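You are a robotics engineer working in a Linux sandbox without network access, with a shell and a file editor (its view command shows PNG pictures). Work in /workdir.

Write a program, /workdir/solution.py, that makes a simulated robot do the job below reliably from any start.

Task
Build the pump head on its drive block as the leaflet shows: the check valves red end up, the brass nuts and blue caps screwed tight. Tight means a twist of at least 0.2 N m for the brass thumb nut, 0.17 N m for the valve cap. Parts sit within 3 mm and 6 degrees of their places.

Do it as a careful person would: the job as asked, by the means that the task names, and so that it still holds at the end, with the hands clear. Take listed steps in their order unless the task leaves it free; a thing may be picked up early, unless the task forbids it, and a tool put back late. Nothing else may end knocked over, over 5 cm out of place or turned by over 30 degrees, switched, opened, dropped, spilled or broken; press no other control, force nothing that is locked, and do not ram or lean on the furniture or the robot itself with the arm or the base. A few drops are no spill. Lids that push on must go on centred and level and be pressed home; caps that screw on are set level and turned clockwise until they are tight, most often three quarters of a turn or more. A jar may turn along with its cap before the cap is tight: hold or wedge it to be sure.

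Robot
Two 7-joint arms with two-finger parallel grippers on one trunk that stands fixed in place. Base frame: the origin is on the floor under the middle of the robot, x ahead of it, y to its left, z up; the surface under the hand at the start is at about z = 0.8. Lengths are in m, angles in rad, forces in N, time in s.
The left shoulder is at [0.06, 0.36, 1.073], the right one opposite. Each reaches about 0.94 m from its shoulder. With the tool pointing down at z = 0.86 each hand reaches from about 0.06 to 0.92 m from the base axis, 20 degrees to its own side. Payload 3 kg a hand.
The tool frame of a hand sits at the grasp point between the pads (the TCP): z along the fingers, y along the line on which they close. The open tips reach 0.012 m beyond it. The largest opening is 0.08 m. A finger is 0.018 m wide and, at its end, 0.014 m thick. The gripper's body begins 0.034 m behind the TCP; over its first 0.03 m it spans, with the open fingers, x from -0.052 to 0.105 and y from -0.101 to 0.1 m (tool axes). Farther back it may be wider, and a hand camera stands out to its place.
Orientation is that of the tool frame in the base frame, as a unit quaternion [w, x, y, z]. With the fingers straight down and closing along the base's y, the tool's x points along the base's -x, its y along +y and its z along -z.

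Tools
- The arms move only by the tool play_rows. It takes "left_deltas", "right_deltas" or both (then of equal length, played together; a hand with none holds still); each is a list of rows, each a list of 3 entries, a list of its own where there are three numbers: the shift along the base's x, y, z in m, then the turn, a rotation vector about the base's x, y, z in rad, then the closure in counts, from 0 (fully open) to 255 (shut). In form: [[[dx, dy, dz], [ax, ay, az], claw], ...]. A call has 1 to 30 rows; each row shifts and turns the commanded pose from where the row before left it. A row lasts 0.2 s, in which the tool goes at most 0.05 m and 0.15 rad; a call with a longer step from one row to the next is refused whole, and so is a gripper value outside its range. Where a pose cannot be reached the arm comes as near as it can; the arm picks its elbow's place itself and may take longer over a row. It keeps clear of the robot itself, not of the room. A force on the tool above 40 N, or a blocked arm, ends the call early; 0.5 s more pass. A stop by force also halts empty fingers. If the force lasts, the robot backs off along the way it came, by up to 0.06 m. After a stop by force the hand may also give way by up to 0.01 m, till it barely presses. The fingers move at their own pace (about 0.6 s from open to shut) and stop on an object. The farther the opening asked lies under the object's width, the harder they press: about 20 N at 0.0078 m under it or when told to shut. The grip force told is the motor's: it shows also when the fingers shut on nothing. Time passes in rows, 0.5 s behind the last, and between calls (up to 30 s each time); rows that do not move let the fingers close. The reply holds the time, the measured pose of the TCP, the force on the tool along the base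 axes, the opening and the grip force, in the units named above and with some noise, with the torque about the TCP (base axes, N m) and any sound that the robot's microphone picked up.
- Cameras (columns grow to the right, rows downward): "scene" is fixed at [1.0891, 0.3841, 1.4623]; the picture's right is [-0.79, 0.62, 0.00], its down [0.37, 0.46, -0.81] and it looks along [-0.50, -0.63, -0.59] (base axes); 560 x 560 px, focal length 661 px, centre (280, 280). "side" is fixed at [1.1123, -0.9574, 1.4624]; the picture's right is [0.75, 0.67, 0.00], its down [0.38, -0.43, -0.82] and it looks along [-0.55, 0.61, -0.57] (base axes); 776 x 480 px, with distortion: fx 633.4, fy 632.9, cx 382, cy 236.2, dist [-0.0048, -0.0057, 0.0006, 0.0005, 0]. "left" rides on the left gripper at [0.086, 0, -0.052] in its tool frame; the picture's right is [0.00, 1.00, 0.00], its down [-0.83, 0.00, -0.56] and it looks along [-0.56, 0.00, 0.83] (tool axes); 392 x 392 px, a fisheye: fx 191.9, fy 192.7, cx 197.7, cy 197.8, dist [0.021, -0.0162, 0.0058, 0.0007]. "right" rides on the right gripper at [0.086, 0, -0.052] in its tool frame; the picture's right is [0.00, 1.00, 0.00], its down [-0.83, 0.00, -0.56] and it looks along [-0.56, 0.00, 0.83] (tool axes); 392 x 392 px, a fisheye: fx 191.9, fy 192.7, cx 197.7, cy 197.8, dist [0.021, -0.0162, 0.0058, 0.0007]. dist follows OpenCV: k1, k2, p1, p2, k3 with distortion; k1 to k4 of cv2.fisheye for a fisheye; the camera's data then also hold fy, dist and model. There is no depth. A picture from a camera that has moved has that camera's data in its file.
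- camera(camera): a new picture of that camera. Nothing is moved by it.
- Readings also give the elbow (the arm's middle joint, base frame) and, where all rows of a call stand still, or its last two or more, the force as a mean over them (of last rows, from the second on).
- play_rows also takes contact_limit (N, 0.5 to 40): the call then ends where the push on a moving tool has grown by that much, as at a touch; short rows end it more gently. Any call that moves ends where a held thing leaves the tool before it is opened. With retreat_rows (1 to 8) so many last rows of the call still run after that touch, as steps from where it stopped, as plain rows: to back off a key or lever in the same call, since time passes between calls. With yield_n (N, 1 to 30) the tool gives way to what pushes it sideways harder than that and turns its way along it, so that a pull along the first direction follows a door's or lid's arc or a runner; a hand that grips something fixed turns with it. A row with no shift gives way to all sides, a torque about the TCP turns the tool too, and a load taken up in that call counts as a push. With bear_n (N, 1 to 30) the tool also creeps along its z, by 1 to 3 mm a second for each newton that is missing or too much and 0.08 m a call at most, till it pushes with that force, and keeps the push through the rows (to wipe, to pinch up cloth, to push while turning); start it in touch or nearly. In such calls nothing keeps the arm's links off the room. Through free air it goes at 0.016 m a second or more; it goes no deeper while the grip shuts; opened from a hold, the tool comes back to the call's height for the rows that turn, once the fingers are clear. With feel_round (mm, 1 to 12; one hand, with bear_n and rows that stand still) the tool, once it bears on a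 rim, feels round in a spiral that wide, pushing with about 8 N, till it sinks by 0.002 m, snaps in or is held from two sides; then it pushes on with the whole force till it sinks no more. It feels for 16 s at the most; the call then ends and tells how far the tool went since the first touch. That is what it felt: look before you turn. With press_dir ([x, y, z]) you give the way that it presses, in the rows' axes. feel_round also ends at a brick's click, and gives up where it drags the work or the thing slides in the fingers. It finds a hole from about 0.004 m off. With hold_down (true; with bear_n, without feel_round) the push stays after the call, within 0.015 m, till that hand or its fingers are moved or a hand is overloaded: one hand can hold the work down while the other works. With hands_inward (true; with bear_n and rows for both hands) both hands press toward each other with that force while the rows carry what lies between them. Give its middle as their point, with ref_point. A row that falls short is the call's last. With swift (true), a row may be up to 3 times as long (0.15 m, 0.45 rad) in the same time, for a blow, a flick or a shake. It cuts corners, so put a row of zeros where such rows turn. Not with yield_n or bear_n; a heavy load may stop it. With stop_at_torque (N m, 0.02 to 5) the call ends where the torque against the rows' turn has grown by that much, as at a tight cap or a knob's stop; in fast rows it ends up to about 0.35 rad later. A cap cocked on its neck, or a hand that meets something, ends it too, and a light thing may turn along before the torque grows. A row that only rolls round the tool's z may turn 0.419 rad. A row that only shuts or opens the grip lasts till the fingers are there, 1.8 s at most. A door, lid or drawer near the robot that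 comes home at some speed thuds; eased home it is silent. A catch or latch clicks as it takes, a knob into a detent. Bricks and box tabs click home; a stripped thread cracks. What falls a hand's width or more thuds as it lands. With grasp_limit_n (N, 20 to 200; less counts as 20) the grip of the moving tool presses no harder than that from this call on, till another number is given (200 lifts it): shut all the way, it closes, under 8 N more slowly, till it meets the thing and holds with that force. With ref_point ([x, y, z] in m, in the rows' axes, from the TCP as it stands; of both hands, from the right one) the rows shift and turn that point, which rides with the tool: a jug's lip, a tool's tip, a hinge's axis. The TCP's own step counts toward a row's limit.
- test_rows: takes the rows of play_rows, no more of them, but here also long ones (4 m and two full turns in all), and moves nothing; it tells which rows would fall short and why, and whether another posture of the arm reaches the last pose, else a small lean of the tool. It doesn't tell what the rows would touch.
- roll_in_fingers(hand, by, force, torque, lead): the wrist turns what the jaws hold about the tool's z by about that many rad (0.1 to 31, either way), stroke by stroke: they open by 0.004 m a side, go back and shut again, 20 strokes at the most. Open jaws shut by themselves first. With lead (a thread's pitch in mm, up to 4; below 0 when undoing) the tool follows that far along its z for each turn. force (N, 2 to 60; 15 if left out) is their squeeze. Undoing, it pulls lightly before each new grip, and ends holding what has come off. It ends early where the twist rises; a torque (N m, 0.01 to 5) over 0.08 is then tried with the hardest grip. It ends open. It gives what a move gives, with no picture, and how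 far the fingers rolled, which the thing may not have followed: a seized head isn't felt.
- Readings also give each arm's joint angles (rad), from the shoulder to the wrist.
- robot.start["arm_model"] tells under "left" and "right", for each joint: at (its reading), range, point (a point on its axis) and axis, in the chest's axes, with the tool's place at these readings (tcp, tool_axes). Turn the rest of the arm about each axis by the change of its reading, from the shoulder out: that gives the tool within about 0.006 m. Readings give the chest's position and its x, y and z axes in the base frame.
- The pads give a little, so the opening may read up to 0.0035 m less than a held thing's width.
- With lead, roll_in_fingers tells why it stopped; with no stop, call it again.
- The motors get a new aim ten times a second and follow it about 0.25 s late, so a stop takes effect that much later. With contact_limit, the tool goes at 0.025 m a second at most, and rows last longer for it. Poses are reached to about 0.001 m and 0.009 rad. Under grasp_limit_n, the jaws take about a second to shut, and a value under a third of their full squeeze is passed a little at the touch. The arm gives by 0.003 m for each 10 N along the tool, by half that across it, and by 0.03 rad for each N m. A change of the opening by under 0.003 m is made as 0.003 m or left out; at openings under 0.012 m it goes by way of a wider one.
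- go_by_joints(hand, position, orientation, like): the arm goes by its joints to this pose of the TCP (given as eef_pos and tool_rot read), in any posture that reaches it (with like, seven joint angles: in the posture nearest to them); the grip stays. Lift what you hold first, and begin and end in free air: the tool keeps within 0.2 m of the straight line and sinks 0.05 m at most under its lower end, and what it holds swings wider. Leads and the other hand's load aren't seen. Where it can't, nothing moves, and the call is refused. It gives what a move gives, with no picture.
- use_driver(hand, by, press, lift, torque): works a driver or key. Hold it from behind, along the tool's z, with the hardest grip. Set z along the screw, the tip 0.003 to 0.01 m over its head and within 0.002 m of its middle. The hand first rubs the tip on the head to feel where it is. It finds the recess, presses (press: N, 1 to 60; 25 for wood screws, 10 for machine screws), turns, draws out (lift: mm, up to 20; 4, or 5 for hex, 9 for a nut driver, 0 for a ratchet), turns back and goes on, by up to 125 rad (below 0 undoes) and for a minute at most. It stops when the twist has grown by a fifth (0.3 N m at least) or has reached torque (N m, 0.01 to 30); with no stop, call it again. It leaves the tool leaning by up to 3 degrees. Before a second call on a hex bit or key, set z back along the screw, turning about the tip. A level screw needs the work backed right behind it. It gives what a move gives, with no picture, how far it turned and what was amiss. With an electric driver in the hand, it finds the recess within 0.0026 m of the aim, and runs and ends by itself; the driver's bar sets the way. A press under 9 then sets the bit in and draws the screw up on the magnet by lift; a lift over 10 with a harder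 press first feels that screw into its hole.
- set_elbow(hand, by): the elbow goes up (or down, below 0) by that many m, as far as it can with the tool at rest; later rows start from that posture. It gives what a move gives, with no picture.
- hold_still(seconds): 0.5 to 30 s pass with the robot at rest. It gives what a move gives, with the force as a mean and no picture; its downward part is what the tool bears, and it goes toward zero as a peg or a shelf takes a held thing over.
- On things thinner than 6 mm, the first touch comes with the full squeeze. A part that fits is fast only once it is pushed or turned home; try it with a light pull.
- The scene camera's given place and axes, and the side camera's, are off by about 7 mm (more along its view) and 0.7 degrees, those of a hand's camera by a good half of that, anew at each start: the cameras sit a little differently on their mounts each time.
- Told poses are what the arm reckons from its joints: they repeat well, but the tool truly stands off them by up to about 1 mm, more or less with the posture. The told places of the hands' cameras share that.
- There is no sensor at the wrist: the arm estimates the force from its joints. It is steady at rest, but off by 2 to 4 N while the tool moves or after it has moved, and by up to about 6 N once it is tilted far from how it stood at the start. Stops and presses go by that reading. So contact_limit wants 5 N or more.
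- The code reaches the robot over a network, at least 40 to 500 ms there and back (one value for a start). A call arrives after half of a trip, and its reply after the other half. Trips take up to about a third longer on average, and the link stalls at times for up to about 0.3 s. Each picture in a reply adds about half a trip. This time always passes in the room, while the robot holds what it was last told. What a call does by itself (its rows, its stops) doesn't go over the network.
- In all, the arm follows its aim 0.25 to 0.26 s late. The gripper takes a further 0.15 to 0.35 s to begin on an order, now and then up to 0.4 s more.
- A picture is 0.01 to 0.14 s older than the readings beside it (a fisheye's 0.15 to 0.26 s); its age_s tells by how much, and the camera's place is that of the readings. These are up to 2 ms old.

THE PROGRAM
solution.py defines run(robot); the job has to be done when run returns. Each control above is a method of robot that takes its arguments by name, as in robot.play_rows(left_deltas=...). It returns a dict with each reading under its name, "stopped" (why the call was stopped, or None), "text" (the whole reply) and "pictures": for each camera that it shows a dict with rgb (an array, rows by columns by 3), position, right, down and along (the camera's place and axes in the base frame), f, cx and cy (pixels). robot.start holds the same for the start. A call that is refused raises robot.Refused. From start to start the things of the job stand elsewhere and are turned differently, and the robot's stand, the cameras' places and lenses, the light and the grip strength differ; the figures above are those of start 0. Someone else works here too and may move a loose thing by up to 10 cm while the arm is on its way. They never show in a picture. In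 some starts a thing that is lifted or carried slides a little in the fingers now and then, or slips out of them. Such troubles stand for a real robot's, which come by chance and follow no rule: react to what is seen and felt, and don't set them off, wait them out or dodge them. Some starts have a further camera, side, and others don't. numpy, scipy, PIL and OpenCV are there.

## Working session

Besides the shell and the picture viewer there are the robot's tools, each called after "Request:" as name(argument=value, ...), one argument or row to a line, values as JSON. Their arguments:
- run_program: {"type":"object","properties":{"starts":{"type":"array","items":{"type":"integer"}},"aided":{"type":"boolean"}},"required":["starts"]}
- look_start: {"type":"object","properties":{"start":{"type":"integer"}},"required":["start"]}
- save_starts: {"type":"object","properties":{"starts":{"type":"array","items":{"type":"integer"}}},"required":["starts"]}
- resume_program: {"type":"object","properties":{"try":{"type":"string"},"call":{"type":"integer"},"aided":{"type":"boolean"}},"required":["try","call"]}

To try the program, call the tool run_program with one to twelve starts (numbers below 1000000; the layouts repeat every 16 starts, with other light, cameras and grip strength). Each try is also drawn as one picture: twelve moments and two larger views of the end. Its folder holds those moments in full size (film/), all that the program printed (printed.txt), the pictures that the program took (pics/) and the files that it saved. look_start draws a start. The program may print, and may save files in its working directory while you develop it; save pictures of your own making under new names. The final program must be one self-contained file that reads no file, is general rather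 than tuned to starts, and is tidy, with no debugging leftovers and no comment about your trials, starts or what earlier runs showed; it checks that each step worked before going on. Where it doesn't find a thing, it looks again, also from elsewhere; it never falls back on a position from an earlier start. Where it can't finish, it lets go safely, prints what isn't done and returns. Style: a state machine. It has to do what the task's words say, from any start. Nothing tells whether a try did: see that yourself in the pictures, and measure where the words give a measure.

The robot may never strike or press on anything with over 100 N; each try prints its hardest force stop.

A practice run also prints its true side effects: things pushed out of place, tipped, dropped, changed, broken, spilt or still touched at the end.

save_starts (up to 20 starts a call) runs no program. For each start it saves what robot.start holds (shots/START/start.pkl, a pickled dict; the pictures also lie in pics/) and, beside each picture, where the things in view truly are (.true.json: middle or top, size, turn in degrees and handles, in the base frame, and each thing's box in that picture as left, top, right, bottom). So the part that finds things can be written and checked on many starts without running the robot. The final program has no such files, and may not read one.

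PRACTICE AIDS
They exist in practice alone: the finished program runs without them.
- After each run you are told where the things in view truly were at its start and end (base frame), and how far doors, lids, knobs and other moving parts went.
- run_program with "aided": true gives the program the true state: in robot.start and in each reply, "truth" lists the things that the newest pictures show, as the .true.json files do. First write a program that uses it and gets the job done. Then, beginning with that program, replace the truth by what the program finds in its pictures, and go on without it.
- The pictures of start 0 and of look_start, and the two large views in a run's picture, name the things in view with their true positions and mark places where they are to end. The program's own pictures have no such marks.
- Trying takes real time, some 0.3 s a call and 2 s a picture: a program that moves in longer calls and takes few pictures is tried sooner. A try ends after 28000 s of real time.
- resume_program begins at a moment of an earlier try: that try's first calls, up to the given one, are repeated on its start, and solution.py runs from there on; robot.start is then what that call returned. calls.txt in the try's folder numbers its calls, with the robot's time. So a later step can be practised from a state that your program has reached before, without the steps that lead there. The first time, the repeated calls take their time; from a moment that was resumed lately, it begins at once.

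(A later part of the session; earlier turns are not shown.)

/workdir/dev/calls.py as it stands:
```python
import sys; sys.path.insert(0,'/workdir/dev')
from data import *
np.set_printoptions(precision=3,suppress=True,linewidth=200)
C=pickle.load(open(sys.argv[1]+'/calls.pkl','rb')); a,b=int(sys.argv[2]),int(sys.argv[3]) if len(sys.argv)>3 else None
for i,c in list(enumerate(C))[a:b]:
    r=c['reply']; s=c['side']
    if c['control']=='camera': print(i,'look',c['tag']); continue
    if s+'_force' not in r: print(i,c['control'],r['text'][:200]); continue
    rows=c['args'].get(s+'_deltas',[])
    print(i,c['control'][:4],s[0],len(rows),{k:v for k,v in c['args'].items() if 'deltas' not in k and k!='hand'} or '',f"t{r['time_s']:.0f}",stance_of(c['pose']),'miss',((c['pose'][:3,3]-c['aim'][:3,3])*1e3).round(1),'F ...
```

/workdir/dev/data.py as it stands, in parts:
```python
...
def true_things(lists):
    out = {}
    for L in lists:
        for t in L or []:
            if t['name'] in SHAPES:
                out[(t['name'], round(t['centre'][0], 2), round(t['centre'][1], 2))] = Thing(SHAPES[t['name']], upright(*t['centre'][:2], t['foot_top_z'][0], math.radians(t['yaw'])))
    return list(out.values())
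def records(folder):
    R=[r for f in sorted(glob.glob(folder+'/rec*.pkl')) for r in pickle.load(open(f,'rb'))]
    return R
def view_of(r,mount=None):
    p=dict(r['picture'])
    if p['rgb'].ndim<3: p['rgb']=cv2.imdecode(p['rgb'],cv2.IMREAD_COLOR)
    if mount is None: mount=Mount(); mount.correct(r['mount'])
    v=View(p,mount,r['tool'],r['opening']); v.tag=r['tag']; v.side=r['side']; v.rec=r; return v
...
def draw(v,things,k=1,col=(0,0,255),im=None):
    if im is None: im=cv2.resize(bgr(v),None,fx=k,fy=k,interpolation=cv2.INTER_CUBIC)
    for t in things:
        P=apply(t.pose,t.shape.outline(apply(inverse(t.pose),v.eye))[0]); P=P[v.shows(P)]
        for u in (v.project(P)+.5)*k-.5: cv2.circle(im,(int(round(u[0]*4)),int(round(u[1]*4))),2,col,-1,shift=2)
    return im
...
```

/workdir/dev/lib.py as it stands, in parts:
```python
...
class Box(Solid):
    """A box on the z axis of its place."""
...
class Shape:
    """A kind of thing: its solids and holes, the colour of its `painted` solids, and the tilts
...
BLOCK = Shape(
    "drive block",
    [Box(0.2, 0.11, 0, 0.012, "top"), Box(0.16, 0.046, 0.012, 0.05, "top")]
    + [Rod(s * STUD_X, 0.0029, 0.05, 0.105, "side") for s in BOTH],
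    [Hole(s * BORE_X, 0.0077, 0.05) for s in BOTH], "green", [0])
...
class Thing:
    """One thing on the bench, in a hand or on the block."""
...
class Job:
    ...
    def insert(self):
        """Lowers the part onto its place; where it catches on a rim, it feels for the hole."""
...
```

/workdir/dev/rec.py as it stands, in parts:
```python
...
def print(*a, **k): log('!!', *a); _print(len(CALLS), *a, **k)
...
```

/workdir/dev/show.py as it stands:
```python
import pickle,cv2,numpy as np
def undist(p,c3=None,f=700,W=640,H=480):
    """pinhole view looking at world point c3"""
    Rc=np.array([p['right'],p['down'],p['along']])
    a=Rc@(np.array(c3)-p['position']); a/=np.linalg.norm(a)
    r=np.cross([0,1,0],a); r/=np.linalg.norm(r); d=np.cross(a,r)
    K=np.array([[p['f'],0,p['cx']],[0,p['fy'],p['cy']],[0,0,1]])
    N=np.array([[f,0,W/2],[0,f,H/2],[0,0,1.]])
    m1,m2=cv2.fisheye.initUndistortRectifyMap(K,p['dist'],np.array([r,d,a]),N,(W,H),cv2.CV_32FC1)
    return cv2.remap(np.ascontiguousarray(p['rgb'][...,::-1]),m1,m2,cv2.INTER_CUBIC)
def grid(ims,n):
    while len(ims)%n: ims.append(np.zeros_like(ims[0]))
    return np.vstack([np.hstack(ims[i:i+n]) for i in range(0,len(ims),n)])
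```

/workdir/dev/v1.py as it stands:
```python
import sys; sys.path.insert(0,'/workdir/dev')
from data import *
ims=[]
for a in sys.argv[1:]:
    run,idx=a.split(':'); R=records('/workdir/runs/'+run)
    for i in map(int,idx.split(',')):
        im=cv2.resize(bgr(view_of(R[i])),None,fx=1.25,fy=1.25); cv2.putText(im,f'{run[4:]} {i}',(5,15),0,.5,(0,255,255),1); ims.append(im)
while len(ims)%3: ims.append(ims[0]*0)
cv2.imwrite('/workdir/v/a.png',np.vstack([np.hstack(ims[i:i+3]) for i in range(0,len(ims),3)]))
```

```bash
cd /workdir && grep -v "^ *[0-9]* *stock\|calibrate" runs/027_start16/log.txt | cut -c1-220 | head -70; grep "stock piston " runs/027_start16/log.txt | cut -c1-220
```

```text
   0 SURVEY t0  
  21   leaflet [0.72[ 0.397 -0.58 ] 0.55[1.14  0.566] 0.41[ 0.405 -0.469] 0.12[ 0.946 -0.628] 0.11[0.947 0.57 ]] 
  21 CALIBRATE t38  
  46 SWEEP t92  
  80   measure drive block [ 0.4  0.9 -0. ] merit 0.62 [#32 #33 #34 #35] <true [ 0.2 -0.6 -0.5] z0.8 yaw94 tilt0>
  80 PLAN t143 piston@[ 0.5951 -0.0146  0.806 ]/89.2 
  80 APPROACH t143 piston@[ 0.5944 -0.0586  0.806 ]/89.2 right [ 0.594 -0.059  0.843  4.437  0.     0.   ] spot None
  86   measure piston [ 0.2  0.2 -0.1] merit 0.60 [#36 #37 #38] <true [ 0.4 -0.6  0.1] z0.806 yaw89 tilt0>
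  86 PICK t167 piston@[ 0.5946 -0.0584  0.806 ]/89.3 
  93   between sup 0.52 #39 <true [ 0.4 -0.6 -0. ] z0.806 yaw89 tilt0>
  96   hold [0.25 0.31 0.43] sup 0.56 w 0.0127 [#40] <true [-0.5 -1.   0.3] z0.831 yaw89 tilt1>
  96     slide 0.59 [-0.2 -0.1  0.5] [-0.  0. -0.]
  97 DROPPING piston@[ 0.6002 -0.1096  0.8555]/89.4 [ 0.6003 -0.11    0.8921 -1.8454 -0.      0.    ]
  97 !! carry: the piston has left the fingers
  97 RECOVER t184 piston@[ 0.6004 -0.1095  0.8556]/89.4 
  98 SEARCH t185 piston@[ 0.6004 -0.1095  0.8556]/89.4 
 109   measure valve holder [0.1 0.3 0.8] merit 0.83 [#42 #43 #44 #45] <true [-0.2 -0.9 -1.3] z0.8 yaw90 tilt0>
 109   measure brass thumb nut [0.5 0.2 0. ] merit 0.72 [#42 #43 #44 #45] <true [-0.1 -0.9 -0.5] z0.8 yaw-12 tilt0>
 109   measure brass thumb nut [ 0.1  0.9 -0.4] merit 0.79 [#42 #43 #44 #45] <true [ 0.1 -0.4 -0.1] z0.8 yaw-44 tilt0>
 109   measure piston [ 0.3  1.1 -0.1] merit 0.60 [#42 #43 #44 #45] <true [-0.4 -0.6  0.1] z0.806 yaw89 tilt0>
 109 EXAMINE t196 piston@[ 0.6097 -0.1726  0.8068]/95.3 
 117 !! the piston is not where it was
 117 SEARCH t222 piston@[ 0.6097 -0.1726  0.8068]/95.3 
 127   measure drive block [0.2 0.1 0.1] merit 0.67 [#51 #52 #53 #54] <true [ 0.2 -0.9 -0.6] z0.8 yaw94 tilt0>
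 127   measure valve holder [ 0.  -0.6  0.9] merit 0.84 [#51 #52 #53 #54] <true [-0.2 -0.3 -1.4] z0.8 yaw90 tilt0>
 127   measure valve cap [ 0.2 -0.   0.3] merit 0.75 [#51 #52 #53 #54] <true [-0.9 -0.9 -0.3] z0.8 yaw-17 tilt0>
 127 !! no piston is known
 127 SWEEP t237 piston@[ 0.6097 -0.1726  0.8068]/95.3 
 164   measure drive block [ 0.2 -0.1 -0.2] merit 0.63 [#67 #68 #69 #70] <true [-0.  -0.8 -0.3] z0.8 yaw94 tilt0>
 164   measure piston holder [0.1 0.3 0.6] merit 0.82 [#67 #68 #69 #70] 
 164   measure valve holder [-0.3  0.   0.8] merit 0.79 [#67 #68 #69 #70] 
 164   measure wash plate [-0.3 -0.5  0.2] merit 0.76 [#67 #68 #69 #70] <true [-0.1 -0.2 -0.2] z0.8 yaw-46 tilt0>
 164   measure pump head [ 0.5 -0.1  0.3] merit 0.66 [#67 #68 #69 #70] <true [-0.7 -0.1 -0.3] z0.8 yaw10 tilt0>
 164   measure valve cap [-0.7 -0.4  0.5] merit 0.67 [#67 #68 #69 #70] <true [-0.2 -0.5 -0.5] z0.8 yaw-17 tilt0>
 164   measure valve cap [-0.3 -0.1  0.6] merit 0.70 [#67 #68 #69 #70] <true [-0.4  0.1 -0.6] z0.8 yaw-148 tilt0>
 164   measure brass thumb nut [-0.3 -0.3 -0.4] merit 0.73 [#67 #68 #69 #70] <true [ 0.2 -0.6 -0.1] z0.8 yaw-12 tilt0>
 164   measure brass thumb nut [-0.4 -1.1  0.6] merit 0.78 [#67 #68 #69 #70] <true [ 0.5  0.7 -1.1] z0.8 yaw-44 tilt0>
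 164   measure link capillary [-0.4  0.  -0.6] merit 0.68 [#67 #68 #69 #70] <true [ 0.3 -0.1  0.2] z0.8 yaw-107 tilt0>
 164   measure piston seal [-0.5 -0.6  1.1] merit 0.71 [#67 #68 #69 #70] <true [ 0.   1.5 -1.5] z0.8 yaw-74 tilt0>
 164   measure piston seal [-0.5 -0.  -0.5] merit 0.69 [#67 #68 #69 #70] <true [ 0.8 -0.5  0.1] z0.8 yaw-173 tilt0>
 164   measure check valve [-0.3  0.1  0.2] merit 0.64 [#67 #68 #69 #70] <true [ 0.5  0.3 -0.2] z0.8 yaw-112 tilt0>
 164   measure check valve [-0.4 -0.4  0.2] merit 0.62 [#67 #68 #69 #70] <true [ 0.6  0.8 -0.2] z0.8 yaw-171 tilt0>
 164   measure piston [-0.6 -0.6 -0.1] merit 0.58 [#67 #68 #69 #70] <true [0.1 0.  0.1] z0.806 yaw89 tilt0>
 164 !! no piston is known
 164 SWEEP t311 piston@[ 0.6097 -0.1726  0.8068]/95.3 
 206   measure drive block [-0.1 -0.2 -0.6] merit 0.61 [#83 #84 #85 #86] <true [ 0.1 -0.6  0.1] z0.8 yaw94 tilt0>
 206   measure piston holder [ 0.  -0.   1.7] merit 0.83 [#83 #84 #85 #86] 
 206   measure valve holder [0.1 0.1 0.6] merit 0.82 [#83 #84 #85 #86] 
 206   measure wash plate [ 0.7  0.2 -0. ] merit 0.77 [#83 #84 #85 #86] <true [-0.8 -0.4  0. ] z0.8 yaw-46 tilt0>
 206   measure pump head [ 0.2  0.1 -0. ] merit 0.67 [#83 #84 #85 #86] <true [-0.9 -0.2  0. ] z0.8 yaw10 tilt0>
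 206   measure valve cap [ 0.6  0.4 -0.2] merit 0.72 [#83 #84 #85 #86] <true [-0.7 -0.9  0.2] z0.8 yaw-17 tilt0>
 206   measure valve cap [0.3 0.5 0.3] merit 0.70 [#83 #84 #85 #86] <true [-0.7 -0.3 -0.3] z0.8 yaw-148 tilt0>
 206   measure brass thumb nut [ 0.2  0.5 -0.9] merit 0.76 [#83 #84 #85 #86] <true [-0.  -1.   0.4] z0.8 yaw-12 tilt0>
 206   measure brass thumb nut [0.2 0.5 0.8] merit 0.77 [#83 #84 #85 #86] <true [ 0.3  0.2 -1.3] z0.8 yaw-44 tilt0>
 206   measure link capillary [0.1 0.  0.1] merit 0.66 [#83 #84 #85 #86] <true [ 0.2 -0.2 -0.5] z0.8 yaw-107 tilt0>
 206   measure piston seal [ 0.6 -0.1  1.2] merit 0.67 [#83 #84 #85 #86] <true [-0.6  1.6 -1.6] z0.8 yaw-74 tilt0>
 206   measure piston seal [-0.1 -0.   0.7] merit 0.68 [#83 #84 #85 #86] <true [ 0.9 -0.5 -1.1] z0.8 yaw-173 tilt0>
 206   measure check valve [ 0.3 -0.   0.7] merit 0.60 [#83 #84 #85 #86] <true [ 0.2  0.3 -0.7] z0.8 yaw-112 tilt0>
 206   measure check valve [0.6 0.7 0.6] merit 0.64 [#83 #84 #85 #86] <true [ 0.   0.1 -0.6] z0.8 yaw-171 tilt0>
 206   measure piston [ 0.1 -0.3  0.9] merit 0.57 [#83 #84 #85 #86] <true [-0.   0.3 -0.9] z0.806 yaw89 tilt0>
 206 !! no piston is known
 206 SWEEP t410 piston@[ 0.6097 -0.1726  0.8068]/95.3 
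 239   measure drive block [-0.   0.  -0.1] merit 0.63 [#99 #100 #101 #102] <true [ 0.2 -0.8 -0.4] z0.8 yaw94 tilt0>
 239   measure piston holder [-0.1  0.1  0.8] merit 0.81 [#99 #100 #101 #102] 
 239   measure valve holder [ 0.1 -0.1  0.4] merit 0.81 [#99 #100 #101 #102] 
 239   measure wash plate [-0.4 -0.3  0.7] merit 0.80 [#99 #100 #101 #102] <true [-0.3 -0.1 -0.7] z0.8 yaw-46 tilt0>
 239   measure pump head [-0.1 -0.   0.4] merit 0.67 [#99 #100 #101 #102] <true [-0.7 -0.1 -0.4] z0.8 yaw10 tilt0>
 239   measure valve cap [ 0.1 -0.5  0.1] merit 0.71 [#99 #100 #101 #102] <true [-0.8 -0.4 -0.1] z0.8 yaw-17 tilt0>
 239   measure valve cap [ 0.   0.2 -0.4] merit 0.71 [#99 #100 #101 #102] <true [-0.7 -0.5  0.4] z0.8 yaw-148 tilt0>
 239   measure brass thumb nut [ 0.3 -0.5 -0. ] merit 0.68 [#99 #100 #101 #102] <true [-0.4 -0.6 -0.5] z0.8 yaw-12 tilt0>
  80   stock piston holder [0.77[0.596 0.015] 0.45[ 0.789 -0.446] 0.39[ 0.618 -0.441]] 
  80   stock piston seal [0.65[0.703 0.065] 0.57[ 0.447 -0.085] 0.11[0.462 0.065]] 
  80   stock piston [0.61[ 0.594 -0.059] 0.53[ 0.595 -0.015] 0.22[0.366 0.598] 0.20[ 0.27  -0.272] 0.18[ 1.035 -0.733] 0.18[ 0.343 -0.013]] 
 109   stock piston [0.61[ 0.643 -0.17 ] 0.61[ 0.643 -0.17 ] 0.47[ 0.643 -0.169] 0.44[ 0.595 -0.014] 0.40[ 0.678 -0.166] 0.38[ 0.679 -0.166]] <true [ -5.4  95.6 -49.6] z0.806 yaw89 tilt0>
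 117   stock piston [0.51[ 0.597 -0.016] 0.34[ 0.642 -0.169] 0.33[ 0.592 -0.26 ] 0.30[ 0.547 -0.224] 0.29[ 0.68  -0.039] 0.27[ 0.604 -0.281]] <true [-0.5  0.6  0.2] z0.797 yaw93 tilt90>
 127   stock piston [0.39[ 0.643 -0.169] 0.39[ 0.643 -0.169] 0.29[ 0.449 -0.129] 0.28[ 0.598 -0.026] 0.28[ 0.647 -0.414] 0.28[ 0.549 -0.217]] <true [-0.5  0.6  0.2] z0.797 yaw93 tilt90>
 164   stock piston [0.40[ 1.102 -0.087] 0.37[ 1.11  -0.261] 0.33[0.253 0.444] 0.33[ 1.098 -0.085] 0.30[ 1.108 -0.261] 0.28[ 0.642 -0.17 ]] <true [-0.5  0.6  0.2] z0.797 yaw93 tilt90>
 206   stock piston [0.35[ 0.642 -0.169] 0.33[ 0.642 -0.168] 0.28[ 0.39  -0.371] 0.27[ 0.539 -0.216] 0.27[ 0.415 -0.374] 0.26[ 0.538 -0.229]] <true [-0.5  0.6  0.2] z0.797 yaw93 tilt90>
 239   stock piston [0.54[ 0.595 -0.014] 0.32[ 0.806 -0.479] 0.29[0.26  0.722] 0.28[ 0.642 -0.169] 0.27[ 0.767 -0.404] 0.27[ 0.788 -0.46 ]] <true [-0.5  0.6  0.2] z0.797 yaw93 tilt90>
 274   stock piston [0.42[ 0.642 -0.169] 0.41[ 0.642 -0.169] 0.31[ 0.532 -0.467] 0.29[ 0.525 -0.433] 0.29[ 0.422 -0.376] 0.29[ 0.525 -0.434]] <true [-0.5  0.6  0.2] z0.797 yaw93 tilt90>
 304   stock piston [0.42[ 0.642 -0.17 ] 0.42[ 0.642 -0.17 ] 0.33[ 0.551 -0.229] 0.32[ 0.501 -0.242] 0.31[ 0.545 -0.224] 0.30[ 0.532 -0.234]] <true [  11.3   -5.3 -107.8] z0.798 yaw-111 tilt90>
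```

```bash
cd /workdir && sed -n '/DROPPING/,$p' runs/027_start20/log.txt | cut -c1-240 | head -32; echo; sed -n '/DROPPING/,$p' runs/027_start26/log.txt | cut -c1-240 | grep -v "measure" | awk 'NR<45 || NR>95' | head -100
```

```text
  99 DROPPING piston@[ 0.559  -0.0774  0.8531]/86.4 [ 0.5583 -0.0768  0.89   -1.8936 -0.      0.    ]
  99 !! carry: the piston has left the fingers
  99 RECOVER t232 piston@[ 0.559  -0.0774  0.8532]/86.4 
 100 SEARCH t234 piston@[ 0.559  -0.0774  0.8532]/86.4 
 111   measure piston holder [-0.3 -0.8  0.7] merit 0.83 [#42 #43 #44 #45] <true [ 0.8  1.5 -0.7] z0.8 yaw86 tilt0>
 111   measure valve holder [0.  0.1 1. ] merit 0.83 [#42 #43 #44 #45] <true [ 1.   0.7 -1.5] z0.8 yaw90 tilt0>
 111   measure valve cap [-0.3 -0.3  0.1] merit 0.76 [#42 #43 #44 #45] <true [ 0.1  0.8 -0.1] z0.8 yaw-94 tilt0>
 111   measure piston seal [-0.5 -0.3  0.1] merit 0.73 [#42 #43 #44 #45] <true [ 0.5  0.3 -0.5] z0.8 yaw-35 tilt0>
 111   measure piston [-0.5 -0.4 -0. ] merit 0.58 [#42 #43 #44 #45] <true [0.8 0.9 0. ] z0.806 yaw86 tilt0>
 111   stock piston [0.46[ 0.547 -0.053] 0.42[ 0.547 -0.053] 0.39[ 0.51  -0.269] 0.26[ 0.461 -0.21 ] 0.26[ 0.51  -0.209] 0.25[ 0.56  -0.077]] <true [-11.1  25.3 -59.2] z0.818 yaw28 tilt89>
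 111 EXAMINE t250 piston@[ 0.5615 -0.0826  0.8268]/-154.3 
 120   stock piston [0.47[ 0.547 -0.053] 0.34[ 0.547 -0.053] 0.26[ 0.533 -0.02 ] 0.23[ 0.559 -0.077] 0.17[0.587 0.052] 0.17[ 0.583 -0.04 ]] <true [0.9 0.8 0.2] z0.818 yaw28 tilt89>
 120 PLAN t282 piston@[ 0.5615 -0.0823  0.8268]/-154.2 
 120 APPROACH t282 piston@[ 0.5615 -0.0823  0.8268]/-154.2 right [ 0.541 -0.056  0.834  3.593  0.     0.   ] spot (array([ 0.493, -0.102,  0.807]), 1.57, array([ 0.46, -0.11,  0.81, -1.64, -0.  ,  0.  ]))
 127   measure piston [ 0.9  0.5 -0.3] merit 0.52 [#50 #51 #52] <true [0.2 0.2 0.5] z0.818 yaw28 tilt89>
 127 PICK t298 piston@[ 0.5624 -0.0818  0.8268]/-153.9 
 135   between sup 0.54 #53 <true [0.2 0.2 0.2] z0.818 yaw28 tilt89>
 138   hold [0.15 0.3  0.01] sup 0.53 w 0.0651 [#54] <true [-0.  -0.2  0.2] z0.844 yaw26 tilt90>
 138     slide 0.54 [ 0.1 -0.  -0.1] [-0. -0.  0.]
 138 SET_DOWN t313 piston@[ 0.5626 -0.0825  0.8518]/-153.9 right [ 0.542 -0.055  0.834 -2.685 -0.    -0.   ] spot (array([ 0.493, -0.102,  0.807]), 1.57, array([ 0.46, -0.11,  0.81, -1.64, -0.  ,  0.  ]))
 142 PLAN t326 piston@[ 0.4929 -0.1024  0.8068]/-94.2 
 142 APPROACH t326 piston@[ 0.4929 -0.1024  0.8068]/-94.2 right [ 0.437 -0.098  0.814  3.069  0.     0.   ] spot (array([0.56, 0.22, 0.8 ]), 0.0, array([ 0.55,  0.22,  0.86,  3.07,  1.57, -3.14]))
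 148   measure piston [-0.7 -1.4 -0.8] merit 0.46 [#55 #56 #57] <true [-0.3  0.4  0.8] z0.799 yaw85 tilt90>
 148 PICK t344 piston@[ 0.4922 -0.1038  0.8068]/-94.2 
 155   between sup 0.51 #58 <true [-0.3  0.4  0.2] z0.799 yaw85 tilt90>
 158   hold [-0.44 -0.02 -0.35] sup 0.79 w 0.0039 [#59] <true [-0.1  0.  -0.4] z0.823 yaw86 tilt90>
 158     slide 0.29 [ 0.4 -0.1  4.4] [ 0.  -0.4  0. ]
 158 SET_DOWN t358 piston@[ 0.492  -0.1045  0.8315]/-94.2 right [ 0.436 -0.1    0.814  3.068 -0.     0.   ] spot (array([0.56, 0.22, 0.8 ]), 0.0, array([ 0.55,  0.22,  0.86,  3.07,  1.57, -3.14]))
 158 !! set_down: the right arm has no clear way
 158 RECOVER t358 piston@[ 0.492  -0.1045  0.8315]/-94.2 
 158 SET_DOWN t358 piston@[ 0.492  -0.1045  0.8315]/-94.2 right [ 0.436 -0.1    0.814  3.068 -0.     0.   ] spot (array([0.56, 0.22, 0.8 ]), 0.0, array([ 0.55,  0.22,  0.86,  3.07,  1.57, -3.14]))
 158 !! set_down: the right arm has no clear way

  98 DROPPING piston@[ 0.6119 -0.1155  0.8983]/97.8 [ 0.6122 -0.1155  0.935  -1.9577 -0.      0.    ]
  98 !! carry: the piston has left the fingers
  98 RECOVER t236 piston@[ 0.6119 -0.1155  0.8983]/97.8 
  99 SEARCH t238 piston@[ 0.6119 -0.1155  0.8983]/97.8 
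 110   stock piston [0.75[ 0.612 -0.115] 0.57[ 0.567 -0.027] 0.49[ 0.433 -0.213] 0.48[ 0.413 -0.214] 0.42[ 0.431 -0.216] 0.41[ 0.418 -0.214]] <true [  0.1   0.4 -98.3] z0.8 yaw98 tilt0>
 110 EXAMINE t256 piston@[ 0.6116 -0.1152  0.8   ]/-0.0 
 119   stock piston [0.72[ 0.612 -0.115] 0.68[ 0.568 -0.027] 0.22[ 0.602 -0.081] 0.20[ 0.706 -0.166] 0.20[0.54  0.024] 0.20[ 0.709 -0.167]] <true [ 0.4  0.2 -0. ] z0.8 yaw98 tilt0>
 119 PLAN t290 piston@[ 0.6116 -0.1154  0.8   ]/-0.1 
 119 APPROACH t290 piston@[ 0.6116 -0.1154  0.8   ]/-0.1 right [ 0.612 -0.115  0.837  4.45   0.     0.   ] spot None
 125 !! VERDICT piston ok 72s tries 1 <true [ 0.3  0.2 -0. ] z0.8 yaw98 tilt0>
 125 PLAN t305 check valve@[0.4895 0.0289 0.8   ]/0.0 
 125 APPROACH t305 check valve@[ 0.4734 -0.0903  0.8   ]/0.0 right [ 0.473 -0.09   0.826  4.451  0.     0.   ] spot None
 131 PICK t314 check valve@[ 0.4732 -0.0904  0.8   ]/0.0 
 137   between sup 0.62 #56 <true [-0.2  0.4  0. ] z0.8 yaw159 tilt0>
 140   hold [-0.22 -0.12 -0.28] sup 0.53 w 0.0091 [#57] <true [-0.  -0.1 -0.2] z0.824 yaw158 tilt1>
 140     slide 0.56 [ 0.1  0.  -0.3] [ 0. -0. -0.]
 141 DROPPING check valve@[ 0.5694 -0.1406  0.9042]/-0.3 [ 0.5687 -0.1405  0.9313 -1.8326 -0.     -0.    ]
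 141 !! carry: the check valve has left the fingers
 141 RECOVER t335 check valve@[ 0.5694 -0.1406  0.9043]/-0.3 
 142 SEARCH t337 check valve@[ 0.5694 -0.1406  0.9043]/-0.3 
 153   stock check valve [0.63[ 0.569 -0.14 ] 0.51[ 0.573 -0.147] 0.44[ 0.58  -0.142] 0.42[ 0.578 -0.153] 0.40[0.488 0.045] 0.37[ 0.573 -0.146]] <true [  -0.4    0.5 -111.3] z0.798 yaw-150 tilt90>
 153 EXAMINE t354 check valve@[ 0.5627 -0.1297  0.8049]/30.9 
 162   stock check valve [0.65[ 0.569 -0.14 ] 0.48[ 0.577 -0.154] 0.47[ 0.573 -0.147] 0.19[ 0.577 -0.154] 0.17[ 0.563 -0.15 ] 0.15[ 0.579 -0.142]] <true [ 0.1 -0.   0.1] z0.798 yaw-150 tilt90>
 162 PLAN t385 check valve@[ 0.5624 -0.1302  0.8049]/31.9 
 162 MOVE_LEAFLET t385 check valve@[ 0.5624 -0.1302  0.8049]/31.9 
 168   views [#67 #68 #69] <true [0.2 0.4 0.1] z0.798 yaw-150 tilt90>
 168   leaflet [0.74[ 0.38  -0.423] 0.43[ 0.373 -0.313] 0.35[ 0.368 -0.215] 0.29[ 0.252 -0.299] 0.26[ 0.138 -0.411]] <true [0.2 0.4 0.1] z0.798 yaw-150 tilt90>
 173   pinch [ 0.4151 -0.2191  0.8907 -2.7964  1.0281  1.3175] 0.0029 [-2.5000 -1.5000 1.0000] <true [0.2 0.4 0.1] z0.798 yaw-150 tilt90>
 174   slid None 0.0029 [-1.4000 -0.6000 1.0000] <true [0.2 0.4 0.1] z0.798 yaw-150 tilt90>
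 182   views [#70 #71 #72] <true [0.2 0.4 0.1] z0.798 yaw-150 tilt90>
 182   leaflet [0.83[ 0.331 -0.822] 0.39[ 0.329 -0.763] 0.36[ 0.329 -0.613] 0.32[ 0.329 -0.676] 0.20[ 0.272 -0.638]] <true [0.2 0.4 0.1] z0.798 yaw-150 tilt90>
 182   leaflet at leaflet@[ 0.33   -0.8216  0.8   ]/90.0 0.4015 <true [0.2 0.4 0.1] z0.798 yaw-150 tilt90>
 182 PLAN t449 check valve@[ 0.5624 -0.1302  0.8049]/31.9 
 182 DRAG t449 check valve@[ 0.5624 -0.1302  0.8049]/31.9 
 183 !! drag: the check valve cannot be drawn nearer
 183 RECOVER t456 check valve@[ 0.5624 -0.1302  0.8049]/31.9 
 184 SEARCH t458 check valve@[ 0.5624 -0.1302  0.8049]/31.9 
 195 PLAN t477 check valve@[ 0.5616 -0.1304  0.8049]/33.5 
 195 DRAG t477 check valve@[ 0.5616 -0.1304  0.8049]/33.5 
 195 !! drag: the check valve cannot be drawn nearer
 195 RECOVER t477 check valve@[ 0.5616 -0.1304  0.8049]/33.5 
 196 SEARCH t486 check valve@[ 0.5616 -0.1304  0.8049]/33.5 
 206 PLAN t502 check valve@[ 0.5617 -0.1305  0.8049]/33.4 
 206 DRAG t502 check valve@[ 0.5617 -0.1305  0.8049]/33.4 
 333   stock valve cap [0.61[ 0.729 -0.246] 0.39[ 0.729 -0.247] 0.38[ 0.729 -0.247] 0.18[ 0.658 -0.199] 0.18[ 0.658 -0.199] 0.17[ 0.659 -0.202]] 
 333 PLAN t785 valve cap@[ 0.7291 -0.2457  0.838 ]/-0.0 
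 333 APPROACH t785 valve cap@[ 0.7291 -0.2457  0.838 ]/-0.0 right [ 0.729 -0.249  0.829  4.712 -0.53   0.   ] spot (array([0.469, 0.287, 0.811]), 1.57, array([ 0.48,  0.28,  0.82, -0.52,  0.93,  0.  ]))
 340 PICK t798 valve cap@[ 0.7288 -0.2441  0.838 ]/0.0 
 348   between sup 0.22 #140 <true [ 0.2 -0.9  3. ] z0.815 yaw32 tilt180>
 351   hold [ 0.03 -0.22 -0.03] sup 0.14 w 0.0228 [#141] <true [-0.1 -1.8  3.4] z0.84 yaw32 tilt180>
 351     slide 0.13 [2.5 0.1 2.5] [-0.  0.  0.]
 351 SET_DOWN t814 valve cap@[ 0.7301 -0.2442  0.8626]/0.2 right [ 0.729 -0.248  0.829 -1.571 -0.53   0.   ] spot (array([0.469, 0.287, 0.811]), 1.57, array([ 0.48,  0.28,  0.82, -0.52,  0.93,  0.  ]))
 357 PLAN t832 valve cap@[0.4687 0.2865 0.811 ]/60.0 
 357 APPROACH t832 valve cap@[0.4687 0.2865 0.811 ]/60.0 right [ 0.486  0.276  0.817 -0.524 -0.48   0.   ] spot (array([0.44, 0.3 , 0.8 ]), 0.0, array([ 0.44,  0.3 ,  0.82, -0.52,  1.01,  0.  ]))
 365 PICK t848 valve cap@[0.4669 0.2949 0.811 ]/59.6 
 372   between sup 0.55 #145 <true [-0.1 -0.3  1. ] z0.797 yaw60 tilt90>
 375   hold [-0.5  -0.07 -0.46] sup 0.69 w 0.0221 [#146] <true [ 0.3 -0.8  0.7] z0.822 yaw60 tilt90>
 375     slide 0.69 [ 0.9 -0.1 -1. ] [ 0.  -0.3  0. ]
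 375 SET_DOWN t862 valve cap@[0.4665 0.2954 0.8364]/59.6 right [ 0.484  0.285  0.817 -0.53  -0.48   0.   ] spot (array([0.44, 0.3 , 0.8 ]), 0.0, array([ 0.44,  0.3 ,  0.82, -0.52,  1.01,  0.  ]))
 379 PLAN t875 valve cap@[0.44 0.3  0.8 ]/60.0 
 379 APPROACH t875 valve cap@[0.44 0.3  0.8 ]/60.0 right [ 0.44   0.3    0.824 -1.309  0.     0.   ] spot None
 386 !! VERDICT valve cap ok 166s tries 3 <true [-0.3 -0.4 -0. ] z0.8 yaw-8 tilt0>
 386 RETURN_LEAFLET t894  
 393   views [#150 #151 #152] 
 393   leaflet [0.68[ 0.329 -0.822] 0.36[ 0.329 -0.765] 0.34[ 0.325 -0.612] 0.33[ 0.177 -0.811] 0.31[ 0.329 -0.669]] 
 398   pinch [ 0.3746 -0.6198  0.8907 -2.849   1.0281  1.3175] 0.0029 [-1.3000 -1.6000 3.4000] 
 399   slid None 0.0029 [-2.5000 -1.5000 2.3000] 
 407   views [#153 #154 #155] 
 407   leaflet [0.85[ 0.378 -0.424] 0.42[ 0.381 -0.501] 0.32[ 0.369 -0.271] 0.22[ 0.306 -0.357] 0.20[ 0.31  -0.328]] 
 407   leaflet at leaflet@[ 0.3772 -0.4238  0.8   ]/92.7 0.0028 
 407 FINISH t959  
 409 !! all parts are fitted
```

```bash
cd /workdir && export OMP_NUM_THREADS=1 && grep -n -i "force\|stopped" runs/027_start26/calls.txt | head; python3 dev/calls.py runs/027_start26 0 420 | grep -i "force" | cut -c1-250; sed -n '/DROPPING check/,$p' runs/027_start16/log.txt | cut -c1-250 | grep -v measure | head -16; python3 dev/v1.py 027_start16:43,46,47,48,49,52
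```

```text
348 play r 1  t812 [ 0.731 -0.248  0.83  -1.568 -0.534 -0.001] miss [ 2.2 -0.7  1.4] F [-1.9, 0.8, 2.2] w 0.0228 q  stopped in row 1 (right hand): the force on the tool passed its limit at 52 N (the reading
 292 DROPPING check valve@[ 0.6877 -0.1417  0.9009]/-0.3 [ 0.6879 -0.1417  0.9278 -1.8327 -0.      0.    ]
 292 !! carry: the check valve has left the fingers
 292 RECOVER t610 check valve@[ 0.6877 -0.1417  0.9008]/-0.3 
 293 SEARCH t612 check valve@[ 0.6877 -0.1417  0.9008]/-0.3 
 304   stock check valve [0.62[ 0.699 -0.147] 0.50[ 0.706 -0.149] 0.39[ 0.715 -0.152] 0.37[ 0.706 -0.15 ] 0.14[0.703 0.053] 0.14[ 0.663 -0.17 ]] <true [  11.3   -5.3 -107.8] z0.798 yaw-111 tilt90>
 304   stock piston [0.42[ 0.642 -0.17 ] 0.42[ 0.642 -0.17 ] 0.33[ 0.551 -0.229] 0.32[ 0.501 -0.242] 0.31[ 0.545 -0.224] 0.30[ 0.532 -0.234]] <true [  11.3   -5.3 -107.8] z0.798 yaw-111 tilt90>
 304 EXAMINE t623 check valve@[ 0.6878 -0.1436  0.8049]/71.6 
 314   stock check valve [0.61[ 0.699 -0.146] 0.45[ 0.714 -0.152] 0.44[ 0.706 -0.148] 0.23[ 0.706 -0.148] 0.08[ 0.647 -0.11 ] 0.06[ 0.645 -0.079]] <true [-0.2  0.4  0.1] z0.798 yaw-111 tilt90>
 314 PLAN t652 check valve@[ 0.6879 -0.1417  0.8049]/68.7 
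 314 APPROACH t652 check valve@[ 0.6879 -0.1417  0.8049]/68.7 right [ 0.709 -0.15   0.817 -0.372 -0.48   0.   ] spot (array([0.44, 0.3 , 0.8 ]), 0.0, array([ 0.43,  0.3 ,  0.82, -0.37,  1.03,  0.  ]))
 320 PICK t661 check valve@[ 0.6877 -0.1415  0.8049]/67.6 
 327   between sup 0.46 #136 <true [ 0.2 -0.9  0.1] z0.798 yaw-111 tilt90>
 330   hold [-0.08 -0.3  -0.06] sup 0.51 w 0.0086 [#137] <true [-0.3 -0.2 -0.1] z0.823 yaw-111 tilt90>
 330     slide 0.43 [ 0.9 -0.7 -0.2] [-0.  0. -0.]
 330 SET_DOWN t672 check valve@[ 0.6872 -0.1412  0.8301]/67.4 right [ 0.708 -0.15   0.817 -0.391 -0.48   0.   ] spot (array([0.44, 0.3 , 0.8 ]), 0.0, array([ 0.43,  0.3 ,  0.82, -0.37,  1.03,  0.  ]))
 330 !! set_down: the right arm has no clear way
```

View /workdir/v/a.png

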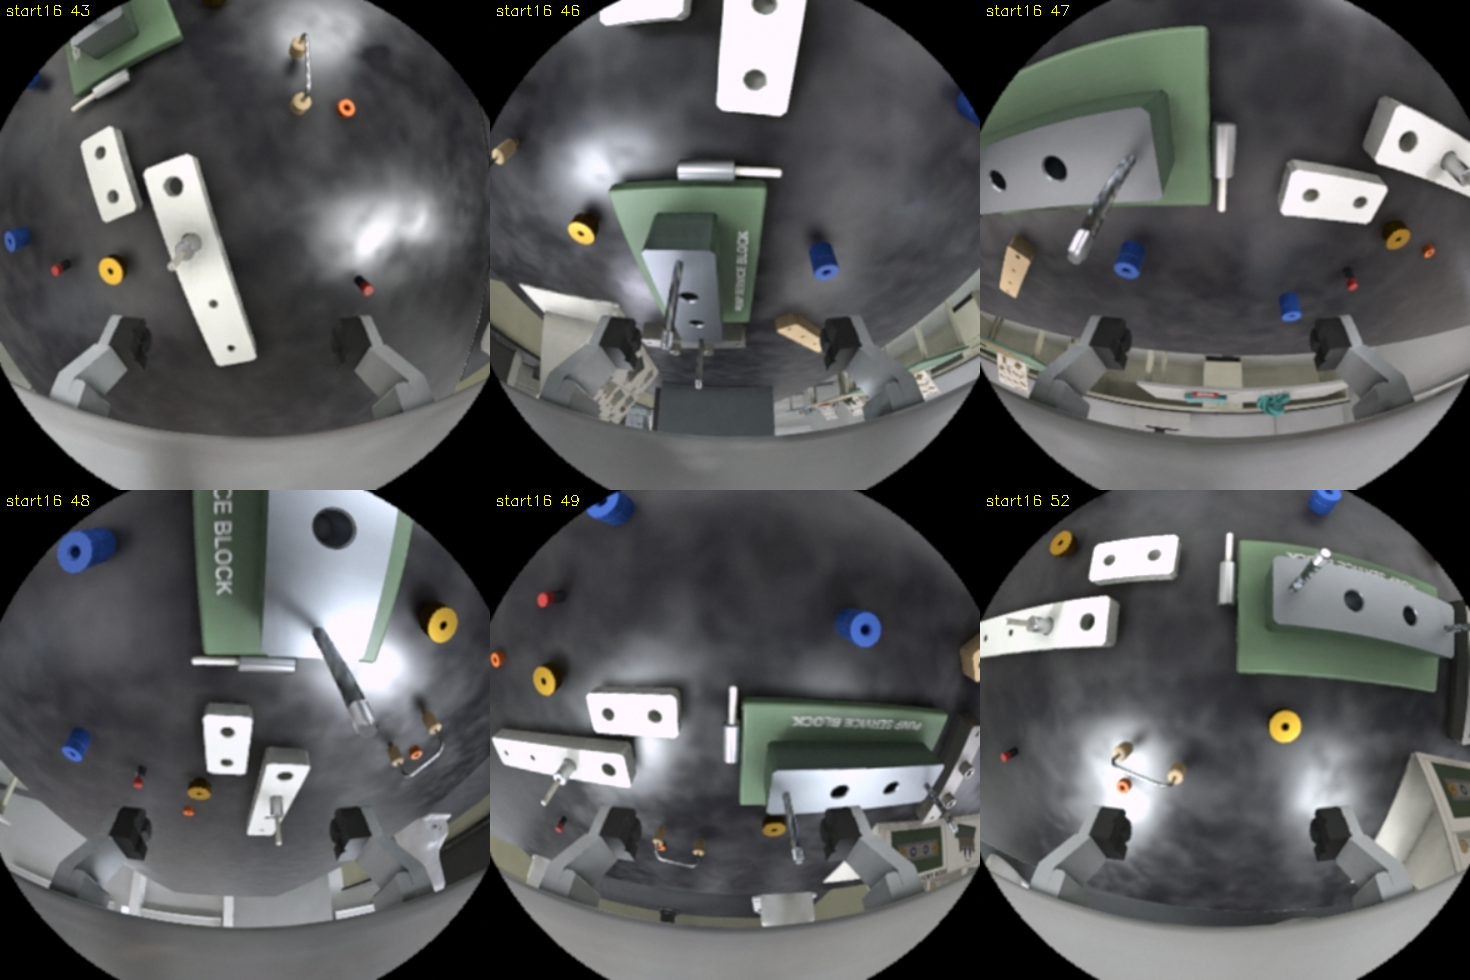

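```bash
cd /workdir && export OMP_NUM_THREADS=1 && sed -n '/DROPPING valve cap/,$p' runs/027_start26/log.txt | cut -c1-250 | head -14;  python3 dev/calls.py runs/027_start26 340 352 | cut -c1-200; python3 dev/v1.py 027_start26:133,134,135,139,140,141
```

```text
 312 DROPPING valve cap@[ 0.6976 -0.2933  0.9197]/2.2 [ 0.7061 -0.2793  0.9363 -2.1536  0.7725 -0.    ]
 312 !! carry: the valve cap has left the fingers
 312 RECOVER t732 valve cap@[ 0.6975 -0.2933  0.9195]/2.3 
 313 SEARCH t734 valve cap@[ 0.6975 -0.2933  0.9195]/2.3 
 324   measure drive block [-0.4  0.6 -0.1] merit 0.63 [#129 #130 #131 #132] 
 324   stock valve cap [0.67[ 0.729 -0.245] 0.66[ 0.729 -0.245] 0.11[ 0.524 -0.432] 0.11[ 0.66 -0.2 ] 0.10[ 0.618 -0.21 ] 0.10[ 0.641 -0.195]] 
 324 EXAMINE t752 valve cap@[ 0.7293 -0.2453  0.838 ]/-0.0 
 333   stock valve cap [0.61[ 0.729 -0.246] 0.39[ 0.729 -0.247] 0.38[ 0.729 -0.247] 0.18[ 0.658 -0.199] 0.18[ 0.658 -0.199] 0.17[ 0.659 -0.202]] 
 333 PLAN t785 valve cap@[ 0.7291 -0.2457  0.838 ]/-0.0 
 333 APPROACH t785 valve cap@[ 0.7291 -0.2457  0.838 ]/-0.0 right [ 0.729 -0.249  0.829  4.712 -0.53   0.   ] spot (array([0.469, 0.287, 0.811]), 1.57, array([ 0.48,  0.28,  0.82, -0.52,  0.93,  0.  ]))
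 340   measure valve cap [-0.2  1.6  2.5] merit 0.61 [#137 #138 #139] 
 340 PICK t798 valve cap@[ 0.7288 -0.2441  0.838 ]/0.0 
 348   between sup 0.22 #140 <true [ 0.2 -0.9  3. ] z0.815 yaw32 tilt180>
 351   hold [ 0.03 -0.22 -0.03] sup 0.14 w 0.0228 [#141] <true [-0.1 -1.8  3.4] z0.84 yaw32 tilt180>
340 play r 1  t800 [ 0.729 -0.249  0.883 -1.569 -0.528  0.002] miss [ 0.3  0.2 -0.3] F [-1.7, 0.9, 0.3] w 0.0401 q  
341 play r 3  t802 [ 0.729 -0.247  0.869 -1.569 -0.528  0.002] miss [  0.2   1.7 -15.3] F [-0.5, 1.4, 0.5] w 0.0401 q  
342 play r 9 {'contact_limit': 7} t804 [ 0.729 -0.247  0.83  -1.569 -0.529  0.   ] miss [ -0.    0.1 -38.5] F [-2.8, 1.2, 3.2] w 0.0401 q  
343 play r 1  t806 [ 0.729 -0.247  0.83  -1.569 -0.529  0.   ] miss [-0.   0.1  1.5] F [-2.9, 1.3, 3.3] w 0.0401 q  
344 play r 2  t807 [ 0.729 -0.248  0.83  -1.566 -0.528 -0.   ] miss [ 0.4 -0.4  0.4] F [-2.8, 1.2, 4.8] w 0.0401 q  
345 play r 2  t808 [ 0.729 -0.248  0.83  -1.572 -0.531  0.001] miss [ 0.  -0.1  0.4] F [-2.2, 1.1, 6.9] w 0.0398 q  
346 play r 2  t810 [ 0.729 -0.248  0.83  -1.569 -0.528  0.002] miss [0.2 0.  0.4] F [-2.8, 0.8, 9.1] w 0.0401 q  
347 look pick
348 play r 1  t812 [ 0.731 -0.248  0.83  -1.568 -0.534 -0.001] miss [ 2.2 -0.7  1.4] F [-1.9, 0.8, 2.2] w 0.0228 q  stopped in row 1 (right hand): the force on the tool passed its limit at 52 N (the r
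349 play r 4  t814 [ 0.73  -0.248  0.855 -1.568 -0.534 -0.001] miss [-0.9 -0.1 24.6] F [-2.0, 0.9, 0.4] w 0.0228 q  
350 look pick
351 play r 30  t822 [ 0.475  0.282  0.939 -0.534  0.928  0.01 ] miss [-255.6  530.3   83.8] F [-2.1, 1.5, 0.0] w 0.0228 q  
```

View /workdir/v/a.png

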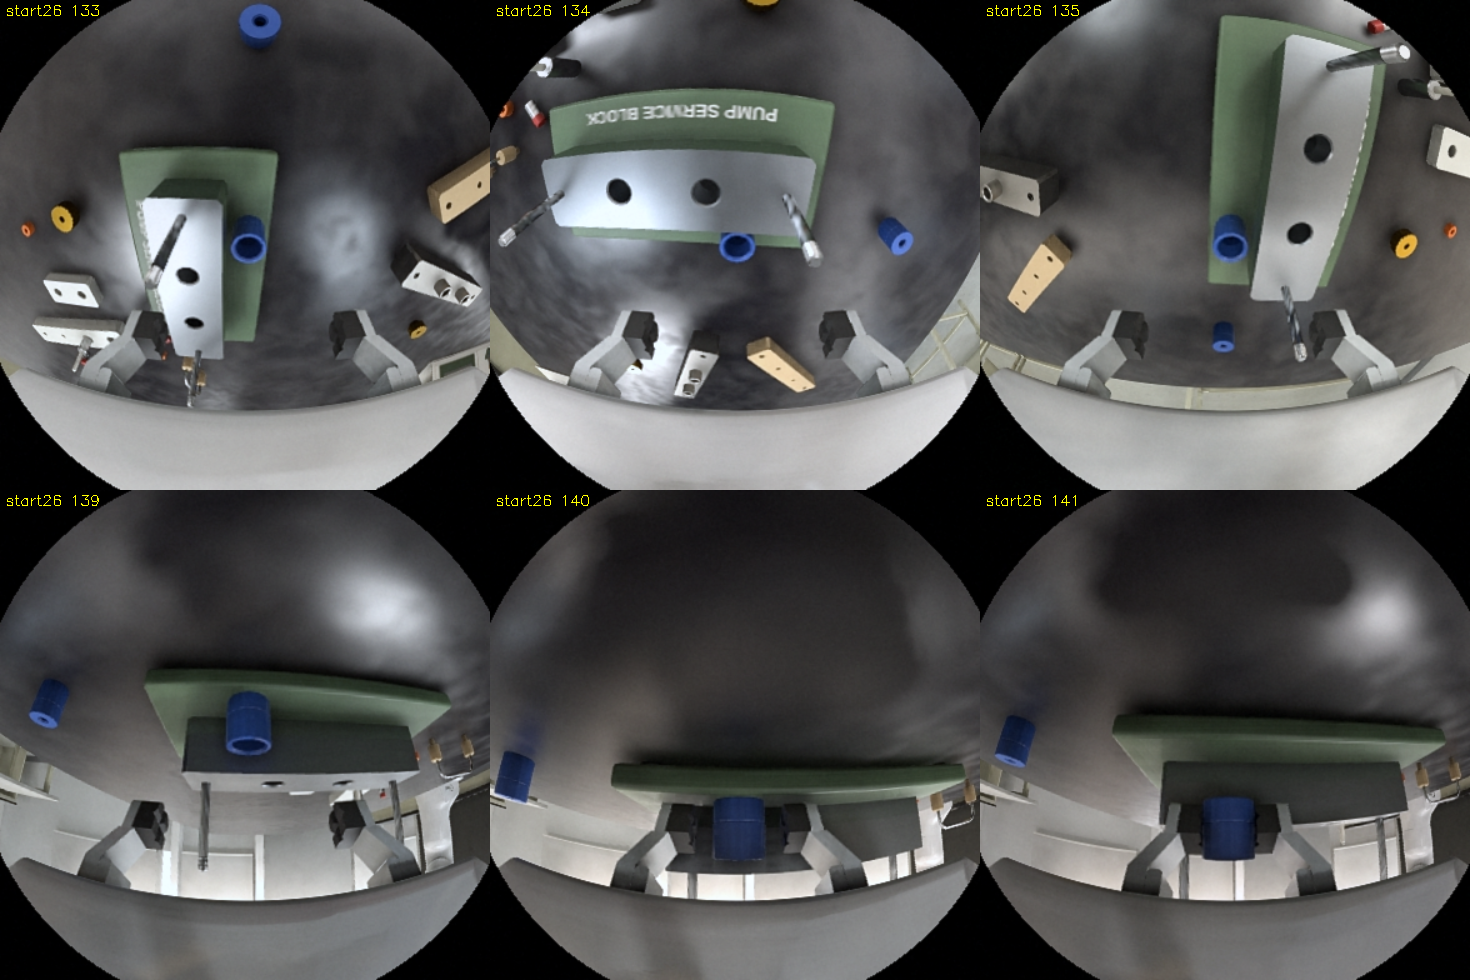

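```bash
cd /workdir && export OMP_NUM_THREADS=1 && cat > /tmp/a.py <<'E'
import sys; sys.path.insert(0,'/workdir/dev')
from data import *
R=records('/workdir/runs/027_start26'); T=true_things([r['truth'] for r in R[:40]]); B=[t for t in T if t.shape is BLOCK][0]
print([ {k:v for k,v in t.items()} for t in R[10]['truth'] if 'block' in t['name']][:1])
S=Shape('x',[Box(0.2,0.11,0,0.015,'top foot side'),Box(0.16,0.046,0.015,0.05,'top foot side')])
ims=[]
for i in (139,140):
    v=view_of(R[i]); im=draw(v,[Thing(S,B.pose)],3); ims.append(im[350:900,100:1176])
cv2.imwrite('v/a.png',np.vstack(ims))
E
python3 /tmp/a.py
```

```text
[{'name': 'pump drive block', 'centre': [0.688, -0.203, 0.852], 'size': [0.2, 0.11, 0.105], 'yaw': 176.0, 'tilt': 0, 'foot_top_z': [0.8, 0.905]}]
```

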